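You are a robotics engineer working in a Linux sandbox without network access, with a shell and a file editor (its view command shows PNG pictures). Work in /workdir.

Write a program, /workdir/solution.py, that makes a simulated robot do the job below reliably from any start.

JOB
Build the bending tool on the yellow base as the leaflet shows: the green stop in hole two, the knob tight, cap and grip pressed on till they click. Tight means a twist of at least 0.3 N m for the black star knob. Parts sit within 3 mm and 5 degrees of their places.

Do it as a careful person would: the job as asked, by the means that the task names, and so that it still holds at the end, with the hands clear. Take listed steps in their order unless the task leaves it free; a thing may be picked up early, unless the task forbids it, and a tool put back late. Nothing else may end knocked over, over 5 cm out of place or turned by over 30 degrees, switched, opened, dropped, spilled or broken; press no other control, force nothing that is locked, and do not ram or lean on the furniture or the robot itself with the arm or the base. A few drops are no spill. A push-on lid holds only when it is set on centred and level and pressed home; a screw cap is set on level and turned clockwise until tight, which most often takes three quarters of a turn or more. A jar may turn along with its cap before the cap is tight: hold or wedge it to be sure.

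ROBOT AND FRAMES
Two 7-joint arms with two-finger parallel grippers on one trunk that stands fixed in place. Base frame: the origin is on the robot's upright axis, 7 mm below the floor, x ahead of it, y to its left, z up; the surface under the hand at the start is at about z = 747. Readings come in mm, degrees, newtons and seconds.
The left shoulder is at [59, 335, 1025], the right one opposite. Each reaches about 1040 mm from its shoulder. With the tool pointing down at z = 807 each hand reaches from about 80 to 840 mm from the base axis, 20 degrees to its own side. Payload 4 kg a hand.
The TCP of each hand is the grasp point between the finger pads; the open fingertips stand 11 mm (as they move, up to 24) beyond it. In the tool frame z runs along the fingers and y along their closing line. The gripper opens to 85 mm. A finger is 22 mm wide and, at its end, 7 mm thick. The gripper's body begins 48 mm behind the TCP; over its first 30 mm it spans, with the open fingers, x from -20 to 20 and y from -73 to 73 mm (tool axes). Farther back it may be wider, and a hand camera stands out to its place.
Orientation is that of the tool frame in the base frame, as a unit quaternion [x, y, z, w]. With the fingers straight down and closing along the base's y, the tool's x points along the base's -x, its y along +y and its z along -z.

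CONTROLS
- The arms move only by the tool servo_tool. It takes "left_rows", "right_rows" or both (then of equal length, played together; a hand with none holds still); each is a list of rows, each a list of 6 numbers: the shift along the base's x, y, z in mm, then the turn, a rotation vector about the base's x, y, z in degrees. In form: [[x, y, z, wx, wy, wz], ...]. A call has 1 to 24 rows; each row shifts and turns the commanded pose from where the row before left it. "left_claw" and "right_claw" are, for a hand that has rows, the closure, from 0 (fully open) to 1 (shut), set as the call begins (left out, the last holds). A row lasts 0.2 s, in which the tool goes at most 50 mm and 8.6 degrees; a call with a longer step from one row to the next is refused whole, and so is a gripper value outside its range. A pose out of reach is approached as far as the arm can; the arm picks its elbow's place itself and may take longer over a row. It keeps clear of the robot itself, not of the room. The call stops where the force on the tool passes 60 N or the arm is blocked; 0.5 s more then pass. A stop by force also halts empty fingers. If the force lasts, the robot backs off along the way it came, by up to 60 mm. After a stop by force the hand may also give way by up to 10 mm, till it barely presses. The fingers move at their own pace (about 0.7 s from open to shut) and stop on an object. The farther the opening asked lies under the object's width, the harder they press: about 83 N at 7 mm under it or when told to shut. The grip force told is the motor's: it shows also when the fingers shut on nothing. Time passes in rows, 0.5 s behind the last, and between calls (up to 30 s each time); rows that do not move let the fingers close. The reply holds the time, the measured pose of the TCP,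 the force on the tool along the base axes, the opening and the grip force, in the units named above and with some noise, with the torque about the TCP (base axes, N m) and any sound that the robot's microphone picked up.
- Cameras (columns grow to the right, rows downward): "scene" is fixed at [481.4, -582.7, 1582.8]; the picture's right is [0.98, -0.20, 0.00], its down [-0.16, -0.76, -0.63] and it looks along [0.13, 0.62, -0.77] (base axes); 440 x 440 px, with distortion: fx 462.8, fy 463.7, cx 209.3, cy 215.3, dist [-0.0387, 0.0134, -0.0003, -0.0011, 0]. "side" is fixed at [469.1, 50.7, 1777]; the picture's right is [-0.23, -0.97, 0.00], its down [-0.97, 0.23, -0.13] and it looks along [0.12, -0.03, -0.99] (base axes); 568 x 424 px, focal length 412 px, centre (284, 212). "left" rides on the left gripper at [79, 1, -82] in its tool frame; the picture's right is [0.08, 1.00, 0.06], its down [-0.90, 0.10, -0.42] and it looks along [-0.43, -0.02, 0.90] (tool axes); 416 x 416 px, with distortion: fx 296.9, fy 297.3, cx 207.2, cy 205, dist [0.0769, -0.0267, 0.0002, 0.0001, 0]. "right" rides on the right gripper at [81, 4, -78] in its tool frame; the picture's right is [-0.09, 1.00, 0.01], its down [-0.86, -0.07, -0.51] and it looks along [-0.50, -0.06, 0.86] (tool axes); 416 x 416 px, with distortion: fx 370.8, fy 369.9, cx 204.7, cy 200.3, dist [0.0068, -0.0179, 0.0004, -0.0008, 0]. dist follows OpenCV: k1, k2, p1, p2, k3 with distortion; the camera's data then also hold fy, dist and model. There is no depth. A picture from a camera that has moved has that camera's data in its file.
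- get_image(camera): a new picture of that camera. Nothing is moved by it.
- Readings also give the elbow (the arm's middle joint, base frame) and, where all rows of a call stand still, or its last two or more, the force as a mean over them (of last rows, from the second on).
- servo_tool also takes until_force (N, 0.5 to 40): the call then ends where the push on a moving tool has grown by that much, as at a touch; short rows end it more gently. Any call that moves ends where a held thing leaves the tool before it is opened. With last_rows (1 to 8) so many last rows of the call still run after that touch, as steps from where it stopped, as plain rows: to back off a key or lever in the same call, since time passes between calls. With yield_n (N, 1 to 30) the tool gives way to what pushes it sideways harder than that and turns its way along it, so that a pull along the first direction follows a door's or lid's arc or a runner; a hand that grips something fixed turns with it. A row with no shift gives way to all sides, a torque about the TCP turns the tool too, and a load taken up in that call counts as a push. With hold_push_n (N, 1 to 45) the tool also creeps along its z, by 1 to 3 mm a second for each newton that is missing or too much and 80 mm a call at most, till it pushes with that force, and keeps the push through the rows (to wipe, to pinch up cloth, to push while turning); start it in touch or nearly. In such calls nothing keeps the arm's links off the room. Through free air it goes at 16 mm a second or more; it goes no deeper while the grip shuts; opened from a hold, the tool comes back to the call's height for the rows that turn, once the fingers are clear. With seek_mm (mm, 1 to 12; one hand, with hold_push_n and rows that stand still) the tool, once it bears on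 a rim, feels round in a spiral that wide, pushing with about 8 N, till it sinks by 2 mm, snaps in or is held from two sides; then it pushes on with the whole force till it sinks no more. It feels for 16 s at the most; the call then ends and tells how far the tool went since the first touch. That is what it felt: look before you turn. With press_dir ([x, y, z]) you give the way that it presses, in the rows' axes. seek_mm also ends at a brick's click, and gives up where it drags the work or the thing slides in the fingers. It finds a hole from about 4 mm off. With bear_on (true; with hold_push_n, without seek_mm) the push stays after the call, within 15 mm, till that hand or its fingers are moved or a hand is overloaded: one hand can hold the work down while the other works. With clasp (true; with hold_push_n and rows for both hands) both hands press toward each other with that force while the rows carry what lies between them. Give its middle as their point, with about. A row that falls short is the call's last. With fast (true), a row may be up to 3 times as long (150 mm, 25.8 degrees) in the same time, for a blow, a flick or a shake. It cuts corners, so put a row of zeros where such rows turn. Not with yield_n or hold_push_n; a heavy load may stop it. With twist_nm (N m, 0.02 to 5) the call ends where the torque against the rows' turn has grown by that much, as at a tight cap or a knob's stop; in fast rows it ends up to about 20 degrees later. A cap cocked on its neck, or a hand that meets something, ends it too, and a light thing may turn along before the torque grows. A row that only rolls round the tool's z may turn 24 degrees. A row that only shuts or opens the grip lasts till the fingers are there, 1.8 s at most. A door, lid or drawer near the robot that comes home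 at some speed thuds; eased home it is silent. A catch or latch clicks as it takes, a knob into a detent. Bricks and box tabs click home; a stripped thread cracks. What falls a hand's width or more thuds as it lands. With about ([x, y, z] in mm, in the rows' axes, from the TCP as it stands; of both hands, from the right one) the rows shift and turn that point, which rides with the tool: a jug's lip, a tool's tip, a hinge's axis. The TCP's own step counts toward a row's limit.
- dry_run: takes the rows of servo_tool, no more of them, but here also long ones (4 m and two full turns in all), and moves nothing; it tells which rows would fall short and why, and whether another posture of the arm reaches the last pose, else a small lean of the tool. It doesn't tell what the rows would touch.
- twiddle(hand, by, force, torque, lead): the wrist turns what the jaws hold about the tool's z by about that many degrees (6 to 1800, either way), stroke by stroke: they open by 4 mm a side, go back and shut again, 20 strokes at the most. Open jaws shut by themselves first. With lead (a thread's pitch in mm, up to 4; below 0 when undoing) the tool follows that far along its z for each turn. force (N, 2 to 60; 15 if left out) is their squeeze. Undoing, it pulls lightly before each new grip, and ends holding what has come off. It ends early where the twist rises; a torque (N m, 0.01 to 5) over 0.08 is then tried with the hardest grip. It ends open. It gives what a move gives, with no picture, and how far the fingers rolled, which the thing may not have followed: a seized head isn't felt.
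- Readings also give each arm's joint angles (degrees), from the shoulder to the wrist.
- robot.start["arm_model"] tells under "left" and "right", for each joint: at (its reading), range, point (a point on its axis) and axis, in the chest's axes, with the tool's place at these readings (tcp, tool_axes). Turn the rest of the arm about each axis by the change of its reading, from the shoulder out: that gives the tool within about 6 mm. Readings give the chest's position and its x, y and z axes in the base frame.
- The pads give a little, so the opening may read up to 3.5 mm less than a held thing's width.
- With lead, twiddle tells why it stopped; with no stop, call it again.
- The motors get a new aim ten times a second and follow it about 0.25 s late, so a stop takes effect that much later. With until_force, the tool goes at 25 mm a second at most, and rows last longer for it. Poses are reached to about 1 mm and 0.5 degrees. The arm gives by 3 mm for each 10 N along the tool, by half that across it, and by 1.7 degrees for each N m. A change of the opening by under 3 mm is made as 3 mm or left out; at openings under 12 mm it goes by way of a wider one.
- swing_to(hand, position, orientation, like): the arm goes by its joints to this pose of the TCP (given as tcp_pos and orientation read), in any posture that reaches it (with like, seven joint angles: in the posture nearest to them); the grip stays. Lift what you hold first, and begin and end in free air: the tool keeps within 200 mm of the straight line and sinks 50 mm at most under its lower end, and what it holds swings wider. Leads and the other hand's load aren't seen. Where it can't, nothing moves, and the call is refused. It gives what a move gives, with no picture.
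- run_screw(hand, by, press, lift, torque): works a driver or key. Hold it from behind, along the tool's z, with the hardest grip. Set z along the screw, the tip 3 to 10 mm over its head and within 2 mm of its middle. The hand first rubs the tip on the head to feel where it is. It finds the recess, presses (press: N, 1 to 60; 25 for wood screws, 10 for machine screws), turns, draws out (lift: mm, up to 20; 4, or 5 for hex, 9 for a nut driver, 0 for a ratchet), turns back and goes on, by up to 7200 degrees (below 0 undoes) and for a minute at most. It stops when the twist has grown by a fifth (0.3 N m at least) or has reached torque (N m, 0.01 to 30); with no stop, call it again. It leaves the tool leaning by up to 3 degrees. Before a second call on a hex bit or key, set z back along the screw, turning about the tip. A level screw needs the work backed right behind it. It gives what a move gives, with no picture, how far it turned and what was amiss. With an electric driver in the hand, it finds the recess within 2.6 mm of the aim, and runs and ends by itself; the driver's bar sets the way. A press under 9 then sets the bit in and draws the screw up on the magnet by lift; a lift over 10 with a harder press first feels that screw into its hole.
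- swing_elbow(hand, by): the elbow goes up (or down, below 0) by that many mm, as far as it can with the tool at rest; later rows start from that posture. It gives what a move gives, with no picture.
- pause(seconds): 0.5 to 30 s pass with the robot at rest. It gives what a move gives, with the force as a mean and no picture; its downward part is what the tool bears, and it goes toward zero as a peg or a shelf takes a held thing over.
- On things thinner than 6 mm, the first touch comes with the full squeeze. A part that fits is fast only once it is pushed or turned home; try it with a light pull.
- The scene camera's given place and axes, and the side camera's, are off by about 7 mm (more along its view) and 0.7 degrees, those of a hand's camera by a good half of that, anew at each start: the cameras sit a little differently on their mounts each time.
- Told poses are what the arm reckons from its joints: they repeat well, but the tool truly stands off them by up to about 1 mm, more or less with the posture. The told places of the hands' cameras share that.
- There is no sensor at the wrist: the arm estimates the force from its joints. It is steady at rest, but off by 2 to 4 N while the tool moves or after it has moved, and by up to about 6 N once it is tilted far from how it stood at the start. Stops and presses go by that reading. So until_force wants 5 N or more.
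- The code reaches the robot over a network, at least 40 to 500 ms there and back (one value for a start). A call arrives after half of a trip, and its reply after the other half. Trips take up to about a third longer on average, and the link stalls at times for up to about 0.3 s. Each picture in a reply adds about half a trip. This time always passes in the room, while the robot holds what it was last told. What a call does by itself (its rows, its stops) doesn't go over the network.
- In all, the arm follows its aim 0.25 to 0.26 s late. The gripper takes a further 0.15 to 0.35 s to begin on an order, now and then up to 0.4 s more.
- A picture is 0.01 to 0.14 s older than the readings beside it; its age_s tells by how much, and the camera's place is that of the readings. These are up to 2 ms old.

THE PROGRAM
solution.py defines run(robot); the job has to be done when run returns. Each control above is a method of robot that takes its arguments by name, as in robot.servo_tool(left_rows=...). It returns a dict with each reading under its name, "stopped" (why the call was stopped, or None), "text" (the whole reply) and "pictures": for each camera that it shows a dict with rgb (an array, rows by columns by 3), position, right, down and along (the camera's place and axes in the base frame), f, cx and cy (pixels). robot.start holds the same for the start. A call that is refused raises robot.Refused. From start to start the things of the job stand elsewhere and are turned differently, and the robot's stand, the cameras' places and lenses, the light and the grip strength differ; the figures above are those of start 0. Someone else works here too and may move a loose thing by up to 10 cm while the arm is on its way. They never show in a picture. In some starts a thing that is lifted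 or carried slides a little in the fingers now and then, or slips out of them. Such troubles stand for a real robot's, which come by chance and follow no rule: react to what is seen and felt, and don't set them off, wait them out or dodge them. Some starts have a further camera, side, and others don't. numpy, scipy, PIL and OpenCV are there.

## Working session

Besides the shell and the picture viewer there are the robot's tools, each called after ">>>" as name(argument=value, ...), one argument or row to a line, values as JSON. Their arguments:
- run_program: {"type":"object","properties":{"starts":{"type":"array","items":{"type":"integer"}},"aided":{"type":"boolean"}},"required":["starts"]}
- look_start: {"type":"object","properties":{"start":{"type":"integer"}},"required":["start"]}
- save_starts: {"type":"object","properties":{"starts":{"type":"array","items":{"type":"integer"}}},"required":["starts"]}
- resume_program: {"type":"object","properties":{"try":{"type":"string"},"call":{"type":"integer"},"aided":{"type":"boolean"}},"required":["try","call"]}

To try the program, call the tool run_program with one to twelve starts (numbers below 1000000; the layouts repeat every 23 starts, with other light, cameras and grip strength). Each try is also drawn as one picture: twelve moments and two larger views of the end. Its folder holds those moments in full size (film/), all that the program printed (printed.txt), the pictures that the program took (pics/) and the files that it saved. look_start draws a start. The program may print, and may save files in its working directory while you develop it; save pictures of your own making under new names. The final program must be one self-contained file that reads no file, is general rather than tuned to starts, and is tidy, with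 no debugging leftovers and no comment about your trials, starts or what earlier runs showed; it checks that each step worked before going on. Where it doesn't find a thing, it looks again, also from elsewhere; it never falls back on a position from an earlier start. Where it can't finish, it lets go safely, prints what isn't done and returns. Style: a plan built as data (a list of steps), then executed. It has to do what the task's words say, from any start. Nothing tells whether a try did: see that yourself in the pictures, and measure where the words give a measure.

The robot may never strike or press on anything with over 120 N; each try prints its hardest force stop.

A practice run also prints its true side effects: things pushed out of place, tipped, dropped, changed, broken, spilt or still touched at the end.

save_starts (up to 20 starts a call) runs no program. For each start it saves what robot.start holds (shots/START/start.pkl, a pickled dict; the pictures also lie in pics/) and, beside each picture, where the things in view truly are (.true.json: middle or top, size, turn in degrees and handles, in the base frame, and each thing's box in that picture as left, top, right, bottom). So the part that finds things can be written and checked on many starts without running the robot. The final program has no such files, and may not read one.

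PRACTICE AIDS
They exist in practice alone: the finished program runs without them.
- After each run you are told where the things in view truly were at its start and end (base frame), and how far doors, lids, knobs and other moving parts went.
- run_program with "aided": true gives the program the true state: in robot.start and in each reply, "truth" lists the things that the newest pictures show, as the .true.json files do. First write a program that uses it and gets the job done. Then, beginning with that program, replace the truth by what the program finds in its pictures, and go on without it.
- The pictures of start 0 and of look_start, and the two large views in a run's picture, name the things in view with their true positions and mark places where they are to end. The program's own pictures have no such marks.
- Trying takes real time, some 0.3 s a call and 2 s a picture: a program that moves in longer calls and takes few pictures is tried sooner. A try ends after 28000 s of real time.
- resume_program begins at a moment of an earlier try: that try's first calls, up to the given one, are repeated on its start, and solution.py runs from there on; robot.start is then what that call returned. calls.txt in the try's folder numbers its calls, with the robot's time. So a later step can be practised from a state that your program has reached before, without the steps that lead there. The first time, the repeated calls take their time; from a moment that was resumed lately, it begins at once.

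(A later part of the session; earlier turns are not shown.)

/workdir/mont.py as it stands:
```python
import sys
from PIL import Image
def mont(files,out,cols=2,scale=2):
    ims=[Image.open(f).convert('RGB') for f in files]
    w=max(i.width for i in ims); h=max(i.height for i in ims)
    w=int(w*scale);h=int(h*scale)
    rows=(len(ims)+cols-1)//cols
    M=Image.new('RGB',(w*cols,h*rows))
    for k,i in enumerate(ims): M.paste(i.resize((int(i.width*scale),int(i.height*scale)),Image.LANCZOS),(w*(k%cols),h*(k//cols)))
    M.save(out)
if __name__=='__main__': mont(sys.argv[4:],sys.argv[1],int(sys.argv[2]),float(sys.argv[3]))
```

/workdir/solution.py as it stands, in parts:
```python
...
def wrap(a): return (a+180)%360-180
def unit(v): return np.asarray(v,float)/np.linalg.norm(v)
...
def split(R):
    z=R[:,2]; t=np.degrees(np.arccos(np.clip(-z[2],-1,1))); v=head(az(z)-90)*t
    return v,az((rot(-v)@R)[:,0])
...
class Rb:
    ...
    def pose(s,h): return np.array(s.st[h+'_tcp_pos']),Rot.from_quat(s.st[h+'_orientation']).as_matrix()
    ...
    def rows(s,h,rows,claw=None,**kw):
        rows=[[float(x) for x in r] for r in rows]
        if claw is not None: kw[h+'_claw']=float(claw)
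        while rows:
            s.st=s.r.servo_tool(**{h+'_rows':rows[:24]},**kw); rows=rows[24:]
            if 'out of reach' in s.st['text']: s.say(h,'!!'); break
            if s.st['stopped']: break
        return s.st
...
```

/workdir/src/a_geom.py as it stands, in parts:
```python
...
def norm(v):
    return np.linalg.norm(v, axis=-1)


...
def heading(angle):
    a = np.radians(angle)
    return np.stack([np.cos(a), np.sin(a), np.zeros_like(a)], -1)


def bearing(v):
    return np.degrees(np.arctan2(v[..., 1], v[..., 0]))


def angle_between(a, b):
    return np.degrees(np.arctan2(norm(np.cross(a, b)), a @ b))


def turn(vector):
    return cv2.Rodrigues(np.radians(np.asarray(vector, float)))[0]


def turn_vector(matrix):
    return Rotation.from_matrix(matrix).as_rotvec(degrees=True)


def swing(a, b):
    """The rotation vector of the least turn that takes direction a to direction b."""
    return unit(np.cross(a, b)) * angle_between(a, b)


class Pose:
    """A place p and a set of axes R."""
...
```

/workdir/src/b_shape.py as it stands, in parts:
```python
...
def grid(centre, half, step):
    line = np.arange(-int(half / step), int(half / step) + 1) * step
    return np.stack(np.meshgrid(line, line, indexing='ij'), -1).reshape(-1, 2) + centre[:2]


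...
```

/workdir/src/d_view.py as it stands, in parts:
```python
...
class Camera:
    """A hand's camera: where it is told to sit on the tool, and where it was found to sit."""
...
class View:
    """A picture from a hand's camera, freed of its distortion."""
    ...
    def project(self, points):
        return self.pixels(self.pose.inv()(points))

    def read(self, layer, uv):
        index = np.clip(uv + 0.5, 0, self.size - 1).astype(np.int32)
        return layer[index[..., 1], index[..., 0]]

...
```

```bash
cd /workdir && cat > src/f_arm.py <<'EOF'


# ---------------------------------------------------------------- arms

SIDES = {'left': 1, 'right': -1}
UPPER_ARM, FOREARM, WRIST = 421, 314.4, 309.5


class Setback(Exception):
    """A step did not go as planned."""


def tool_axes(facing, lean=0):
    """Fingers down, the camera on the side toward facing, the fingers leaning toward that side."""
    return turn(heading(facing - 90) * lean) @ turn(facing * UP) @ np.diag([1., -1, -1])


def posture(side, tool):
    """Roughly, the arm's stretch and the twist, bend and roll of its wrist at this pose of the tool."""
    span = tool.p - WRIST * tool.axis - [59, 335 * SIDES[side], 1025]
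    stretch, ahead = norm(span), unit(span)
    outward = unit([-span[1], span[0], 0]) * SIDES[side]
    aside = unit(unit(UP - ahead * ahead[2]) + 0.27 * outward)
    along = min((UPPER_ARM ** 2 - FOREARM ** 2 + stretch ** 2) / (2 * stretch), UPPER_ARM - 1)
    elbow = along * ahead + np.sqrt(UPPER_ARM ** 2 - along ** 2) * aside
    forearm = unit(span - elbow)
    fold = unit(forearm * (elbow @ forearm) - elbow) @ unit(tool.axis - forearm * (tool.axis @ forearm))
    twist, bend = np.degrees(np.arccos(np.clip([fold, forearm @ tool.axis], -1, 1)))
    return stretch, twist, bend, bearing(forearm @ tool.R)


def strain(side, tool):
    """0 for a pose that is easy for the arm, 1 at the edge of what it can do, infinite beyond."""
    stretch, twist, bend, roll = posture(side, tool)
    worst = max(0, (stretch - 660) / 62, (360 - stretch) / 70, (twist - 50) / 55,
                (40 - bend) / 22, (bend - 90) / 20, (abs(roll) - 70) / 75)
    return worst ** 2 if worst <= 1 else np.inf


def way(side, start, goal, pace=45):
    """Poses along the straight way, a row apart; the wrist rolls the way round that its range allows."""
    leans = [swing(-UP, pose.axis) for pose in (start, goal)]
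    first, last = (bearing(turn(-lean) @ pose.R[:, 0]) for lean, pose in zip(leans, (start, goal)))
    tipping = norm(leans[1] - leans[0])

    def spun(spin):
        count = int(max(norm(goal.p - start.p) / pace, (np.hypot(tipping, spin) + tipping / 2) / 8.4)) + 1
        return [Pose(start.p + t * (goal.p - start.p),
                     turn(leans[0] + t * (leans[1] - leans[0])) @ tool_axes(first + t * spin))
                for t in np.linspace(0, 1, count + 1)]

    poses = spun(wrap(last - first))
    rolls = np.array([posture(side, pose)[3] for pose in poses])
    laps = round((rolls[-1] - rolls[0] - wrap(np.diff(rolls)).sum()) / 360)
    return spun(wrap(last - first) + 360 * laps) if laps else poses


def rows_along(poses):
    return [[*(b.p - a.p), *turn_vector(b.R @ a.R.T)] for a, b in zip(poses, poses[1:])]


class Hand:
    """An arm with its gripper and camera."""

    def __init__(self, robot, side):
        self.robot, self.side, self.reply = robot, side, robot.start
        self.aim = self.tool
        self.camera = Camera(robot.start['pictures'].get(side) or self.picture(), self.tool)

    def reading(self, name):
        return np.array(self.reply[f'{self.side}_{name}'], float)

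    @property
    def tool(self):
        return Pose(self.reading('tcp_pos'), Rotation.from_quat(self.reading('orientation')).as_matrix())

    @property
    def opening(self):
        return float(self.reading('gripper_width'))

    def picture(self):
        return self.robot.get_image(camera=self.side)['pictures'][self.side]

    def look(self):
        self.rest()
        return View(self.picture(), self.camera, self.opening)

    def rest(self, seconds=0.5):
        self.reply = self.robot.pause(seconds=seconds)

    def send(self, rows, **options):
        """Plays the rows; tells whether they ran to their end."""
        for first in range(0, len(rows), 24):
            options[f'{self.side}_rows'] = np.array(rows[first:first + 24], float).tolist()
            self.reply = self.robot.servo_tool(**options)
            if self.reply['stopped'] or 'out of reach' in self.reply['text']:
                self.aim = self.tool
                return False
        return True

    def move(self, goal, pace=45, **options):
        """Goes straight to the goal; tells whether nothing stopped it."""
        if not self.send(rows_along(way(self.side, self.aim, goal, pace)), **options):
            return False
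        tool = self.tool
        self.aim = Pose((goal.p + tool.p) / 2, turn(turn_vector(tool.R @ goal.R.T) / 2) @ goal.R)
        return True

    def open_to(self, opening):
        self.send(np.zeros((1, 6)), **{f'{self.side}_claw': float(np.clip(1 - opening / 85, 0, 1))})
EOF
cat > build.sh <<'EOF'
#!/bin/sh
# build.sh [extra.py]: concatenates the sources (and an optional development tail) into solution.py
cd /workdir && cat src/*.py $1 > solution.py && python -m py_compile solution.py
EOF
chmod +x build.sh
cat > dev/collect.py <<'EOF'


import pickle
def run(robot):
    hands={s:Hand(robot,s) for s in SIDES}; out=[]; views=[]
    def snap(h,tag):
        o=robot.get_image(camera=h.side); p=o['pictures'][h.side]
        out.append(dict(pic=p,side=h.side,tag=tag,truth=o.get('truth'),opening=h.opening,joints=h.reply[h.side+'_joint angles']))
        views.append(View(p,h.camera,h.opening))
    def go(h,g):
        if not h.move(g): print('short',h.side,g.p,h.reply['stopped'],[l for l in h.reply['text'].split('\n') if 'reach' in l])
    def park(h): go(h,Pose([330,520*SIDES[h.side],1060],tool_axes(30*SIDES[h.side])))
    park(hands['right'])
    for s,h in hands.items():
        for i,y in enumerate((450,270,90)):
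            for x in (420,610,800)[::1-2*(i%2)]:
                R=tool_axes(0,28); go(h,Pose([x,y*SIDES[s]+30,1137]-R@h.camera.mount.p,R)); snap(h,'survey')
        park(h)
    g=grid(np.array([640,50.]),300,5); P=np.c_[g,np.full(len(g),760)]; num=0; den=1e-6
    for v in views:
        l=np.log(v.rgb+8); l=l-np.median(l[v.clear],0); yel=(l[...,1]-l[...,2]>.7)&(l[...,0]-l[...,1]<.5)&(l[...,0]-l[...,1]>0)
        uv=v.project(P); c=v.read(v.clear,uv); num=num+c*v.read(yel,uv); den=den+c
    m=ndimage.gaussian_filter((num/den).reshape(121,121),9); b=P[m.argmax()]; print('base',b,m.max())
    for s,h in hands.items():
        taken=[]
        for dist in (330,270,270,250):
            best=None
            for f in range(0,360,15):
                for lean in (-15,0,15,30,45):
                    R=tool_axes(f,lean); ray=R@h.camera.mount.R@unit([0,-.1,1]); t=Pose(b-ray*dist-R@h.camera.mount.p,R)
                    if t.p[2]<895 or t.p[0]>b[0]+110: continue
                    c=strain(s,t)+sum(np.exp(-(wrap(f-a)/50)**2)*2+np.exp(-(angle_between(ray,r)/25)**2)*2 for a,r in taken)
                    if np.isfinite(c) and(best is None or c<best[0]): best=(c,t,f,ray)
            if best is None: print('no view',s,dist); continue
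            taken.append(best[2:]); go(h,best[1]); snap(h,'base'); print(s,best[2],np.round(posture(s,best[1])),np.round(out[-1]['joints']))
        park(h)
    pickle.dump(dict(shots=out,start={k:v for k,v in robot.start.items()}),open('survey.pkl','wb'))
EOF
./build.sh dev/collect.py
```

```text
(no output)
```

>>> run_program(
  starts=[1,2],
  aided=true,
)

```text
start 1: the program ran to its end; ended at 129 s after 62 calls; force stops 0; side effects: none; picture: runs/016_start1/film.png
truly, at the start (base frame, mm): bar stop middle [462.0, 138.0, 770.0], turned -176.0 degrees; thrust ring middle [706.0, 329.0, 748.0], turned -73.0 degrees; bending lever middle [676.0, -126.0, 761.0], turned -160.0 degrees; forming die middle [597.0, 422.0, 748.0], turned 53.0 degrees; thick washer middle [540.0, 277.0, 747.0], turned 122.0 degrees; roller pin middle [729.0, 214.0, 759.0], turned 115.0 degrees; steel roller middle [515.0, 57.0, 746.0], turned -178.0 degrees; black star knob middle [490.0, -104.0, 748.0], turned -87.0 degrees; pin cap middle [749.0, -267.0, 743.0], turned 88.0 degrees; lever grip middle [556.0, -54.0, 749.0], turned 104.0 degrees; plain baluster middle [691.0, -368.0, 827.0], turned -96.0 degrees; twisted baluster middle [749.0, -373.0, 827.0], turned -96.0 degrees; plain baluster middle [807.0, -379.0, 827.0], turned -96.0 degrees; pin holder middle [623.0, 303.0, 744.0], turned -73.0 degrees; bar stand middle [749.0, -373.0, 751.0], turned -96.0 degrees
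truly, at the end (base frame, mm): bar stop middle [462.0, 138.0, 770.0], turned -176.0 degrees; thrust ring middle [706.0, 329.0, 748.0], turned -73.0 degrees; bending lever middle [676.0, -126.0, 761.0], turned -160.0 degrees; forming die middle [597.0, 422.0, 748.0], turned 53.0 degrees; thick washer middle [540.0, 277.0, 747.0], turned 122.0 degrees; roller pin middle [729.0, 214.0, 759.0], turned 115.0 degrees; steel roller middle [515.0, 57.0, 746.0], turned -178.0 degrees; black star knob middle [490.0, -104.0, 748.0], turned -87.0 degrees; pin cap middle [749.0, -267.0, 743.0], turned 88.0 degrees; lever grip middle [556.0, -54.0, 749.0], turned 104.0 degrees
base [645.  65. 760.] 0.6277823402731508
left 0 [593.  25.  64.  46.] [ 10.  39. -41.  73.  37.  68. -54.]
left 240 [669.  29.  84. -75.] [ 18.  59. -53.  49.  57.  93.  65.]
left 75 [676.   1.  80.  94.] [  3.  56. -34.  46.  13.  81. -99.]
left 180 [ 577.   28.   54. -133.] [ -3.  58. -71.  77.  68.  75. 112.]
right 15 [554.  43.  45. -57.] [ 24.  36. -32.  84.  49.  47. -61.]
right 150 [678.  30.  79.  95.] [ 30.  62. -51.  46.  58.  87.  85.]
right 270 [ 672.    1.   72. -117.] [  13.   56.  -28.   49.   10.   71. -120.]
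right 75 [655.   5.  64.  42.] [  9.  61. -56.  55.  40.  70.  25.]

start 2: the program ran to its end; ended at 114 s after 60 calls; force stops 0; side effects: none; picture: runs/016_start2/film.png
truly, at the start (base frame, mm): bar stop middle [451.0, 63.0, 772.0], turned -120.0 degrees; thrust ring middle [669.0, 378.0, 751.0], turned -42.0 degrees; bending lever middle [660.0, -169.0, 764.0], turned -172.0 degrees; forming die middle [519.0, -124.0, 751.0], turned -4.0 degrees; thick washer middle [542.0, 276.0, 750.0], turned -45.0 degrees; roller pin middle [619.0, 171.0, 762.0], turned -24.0 degrees; steel roller middle [452.0, 273.0, 749.0], turned -133.0 degrees; black star knob middle [764.0, 326.0, 751.0], turned -56.0 degrees; pin cap middle [682.0, -227.0, 747.0], turned -83.0 degrees; lever grip middle [574.0, -52.0, 752.0], turned 83.0 degrees; plain baluster middle [622.0, -316.0, 831.0], turned -94.0 degrees; twisted baluster middle [680.0, -321.0, 831.0], turned -94.0 degrees; pin holder middle [605.0, 327.0, 748.0], turned -51.0 degrees; plain baluster middle [738.0, -325.0, 831.0], turned -94.0 degrees; bar stand middle [680.0, -321.0, 755.0], turned -94.0 degrees; lever rest middle [695.0, 57.0, 749.0], turned -91.0 degrees
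truly, at the end (base frame, mm): bar stop middle [451.0, 63.0, 772.0], turned -120.0 degrees; thrust ring middle [669.0, 378.0, 751.0], turned -42.0 degrees; bending lever middle [660.0, -169.0, 764.0], turned -172.0 degrees; forming die middle [519.0, -124.0, 751.0], turned -4.0 degrees; thick washer middle [542.0, 276.0, 750.0], turned -45.0 degrees; roller pin middle [619.0, 171.0, 762.0], turned -24.0 degrees; steel roller middle [452.0, 273.0, 749.0], turned -133.0 degrees; black star knob middle [764.0, 326.0, 751.0], turned -56.0 degrees; pin cap middle [682.0, -227.0, 747.0], turned -83.0 degrees; lever grip middle [574.0, -52.0, 752.0], turned 83.0 degrees; head rail middle [562.0, -624.0, 758.0], turned -43.0 degrees; rail rest middle [562.0, -624.0, 747.0], turned -43.0 degrees; plain baluster middle [622.0, -316.0, 831.0], turned -94.0 degrees
base [590.  75. 760.] 0.4788602718770273
left 0 [574.  26.  62.  49.] [  9.  36. -40.  78.  36.  65. -55.]
left 225 [582.  32.  69. -78.] [ 11.  52. -60.  76.  59.  84.  61.]
left 90 [591.   0.  62. 107.] [  -2.   43.  -26.   74.    4.   62. -109.]
left 285 [697.  23.  96. -34.] [ 24.  64. -45.  37.  46. 102.  27.]
right 0 [636.  27.  72. -57.] [ 34.  42. -24.  62.  30.  72. -59.]
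right 150 [663.  30.  78.  91.] [ 31.  56. -47.  53.  53.  85.  82.]
right 285 [ 668.    0.   75. -106.] [  20.   52.  -18.   50.    0.   75. -106.]
right 75 [693.  15.  85.  32.] [ 27.  60. -37.  40.  32.  86.  25.]
```

```bash
cd /workdir && python mont.py pics/m.png 7 0.66 runs/016_start2/pics/*.png
```

```text
(no output)
```

View /workdir/pics/m.png

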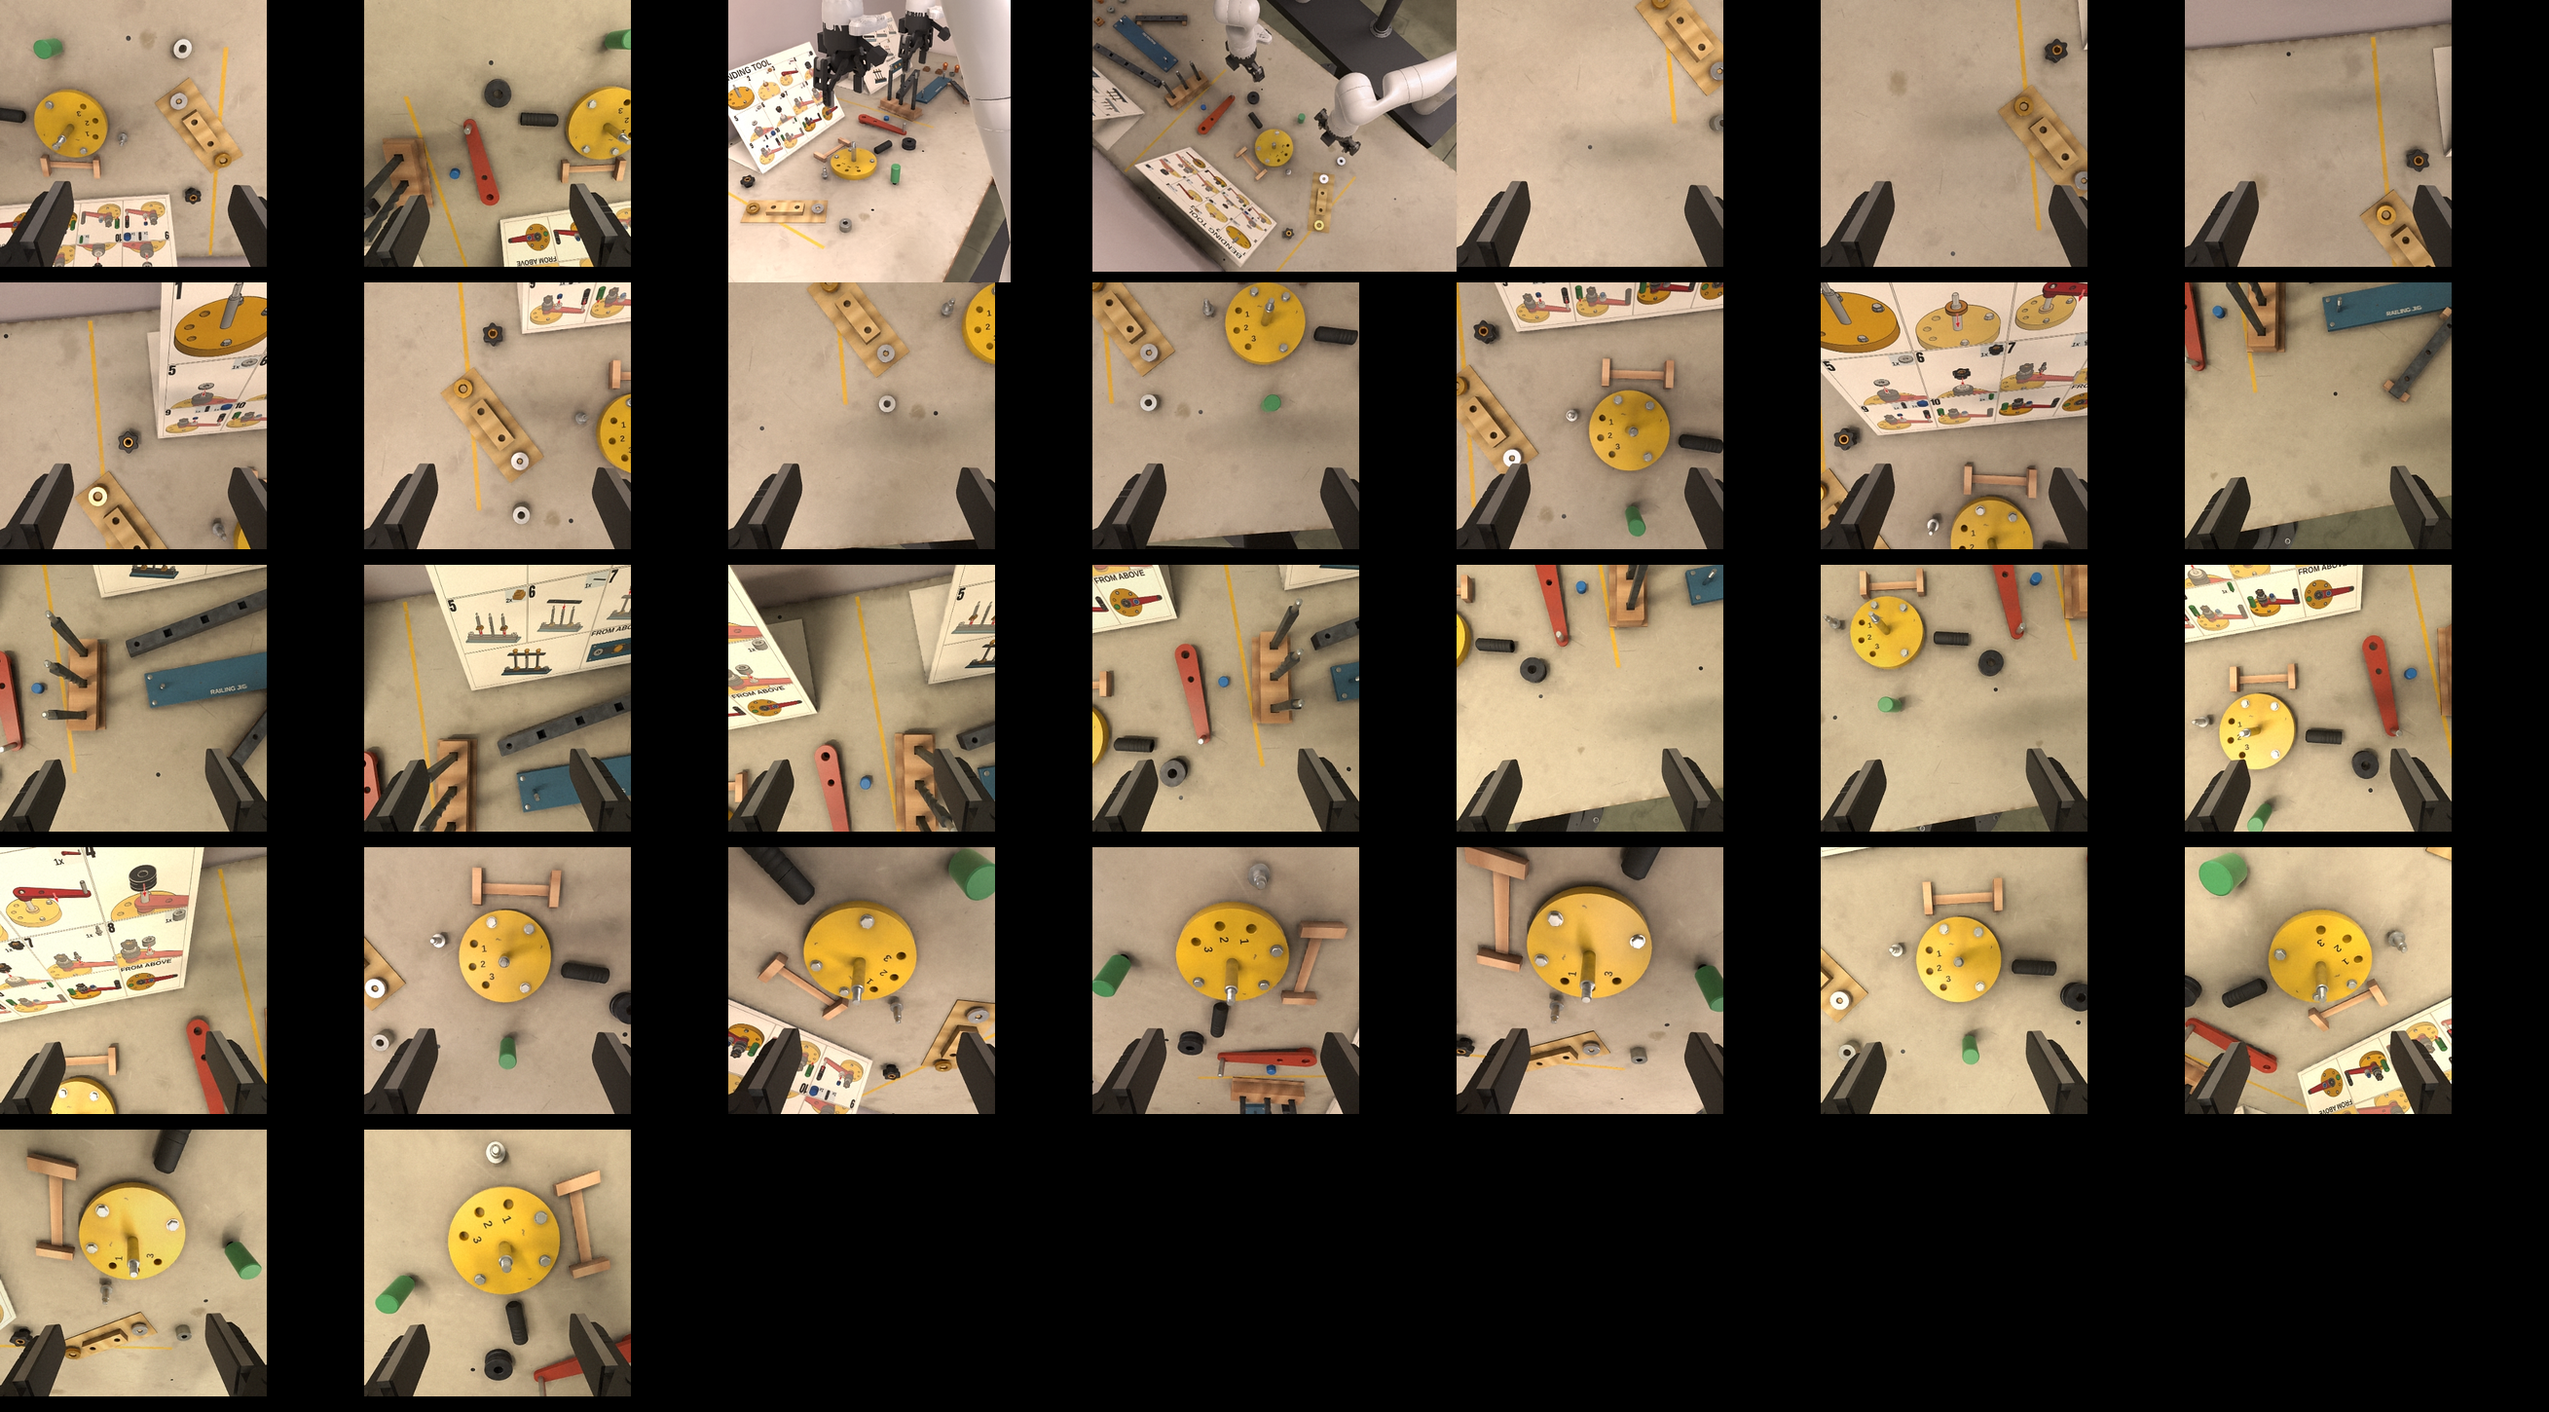

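```bash
cd /workdir && sed -i "s/; print(s,best\[2\].*$//" dev/collect.py && ./build.sh dev/collect.py
```

```text
(no output)
```

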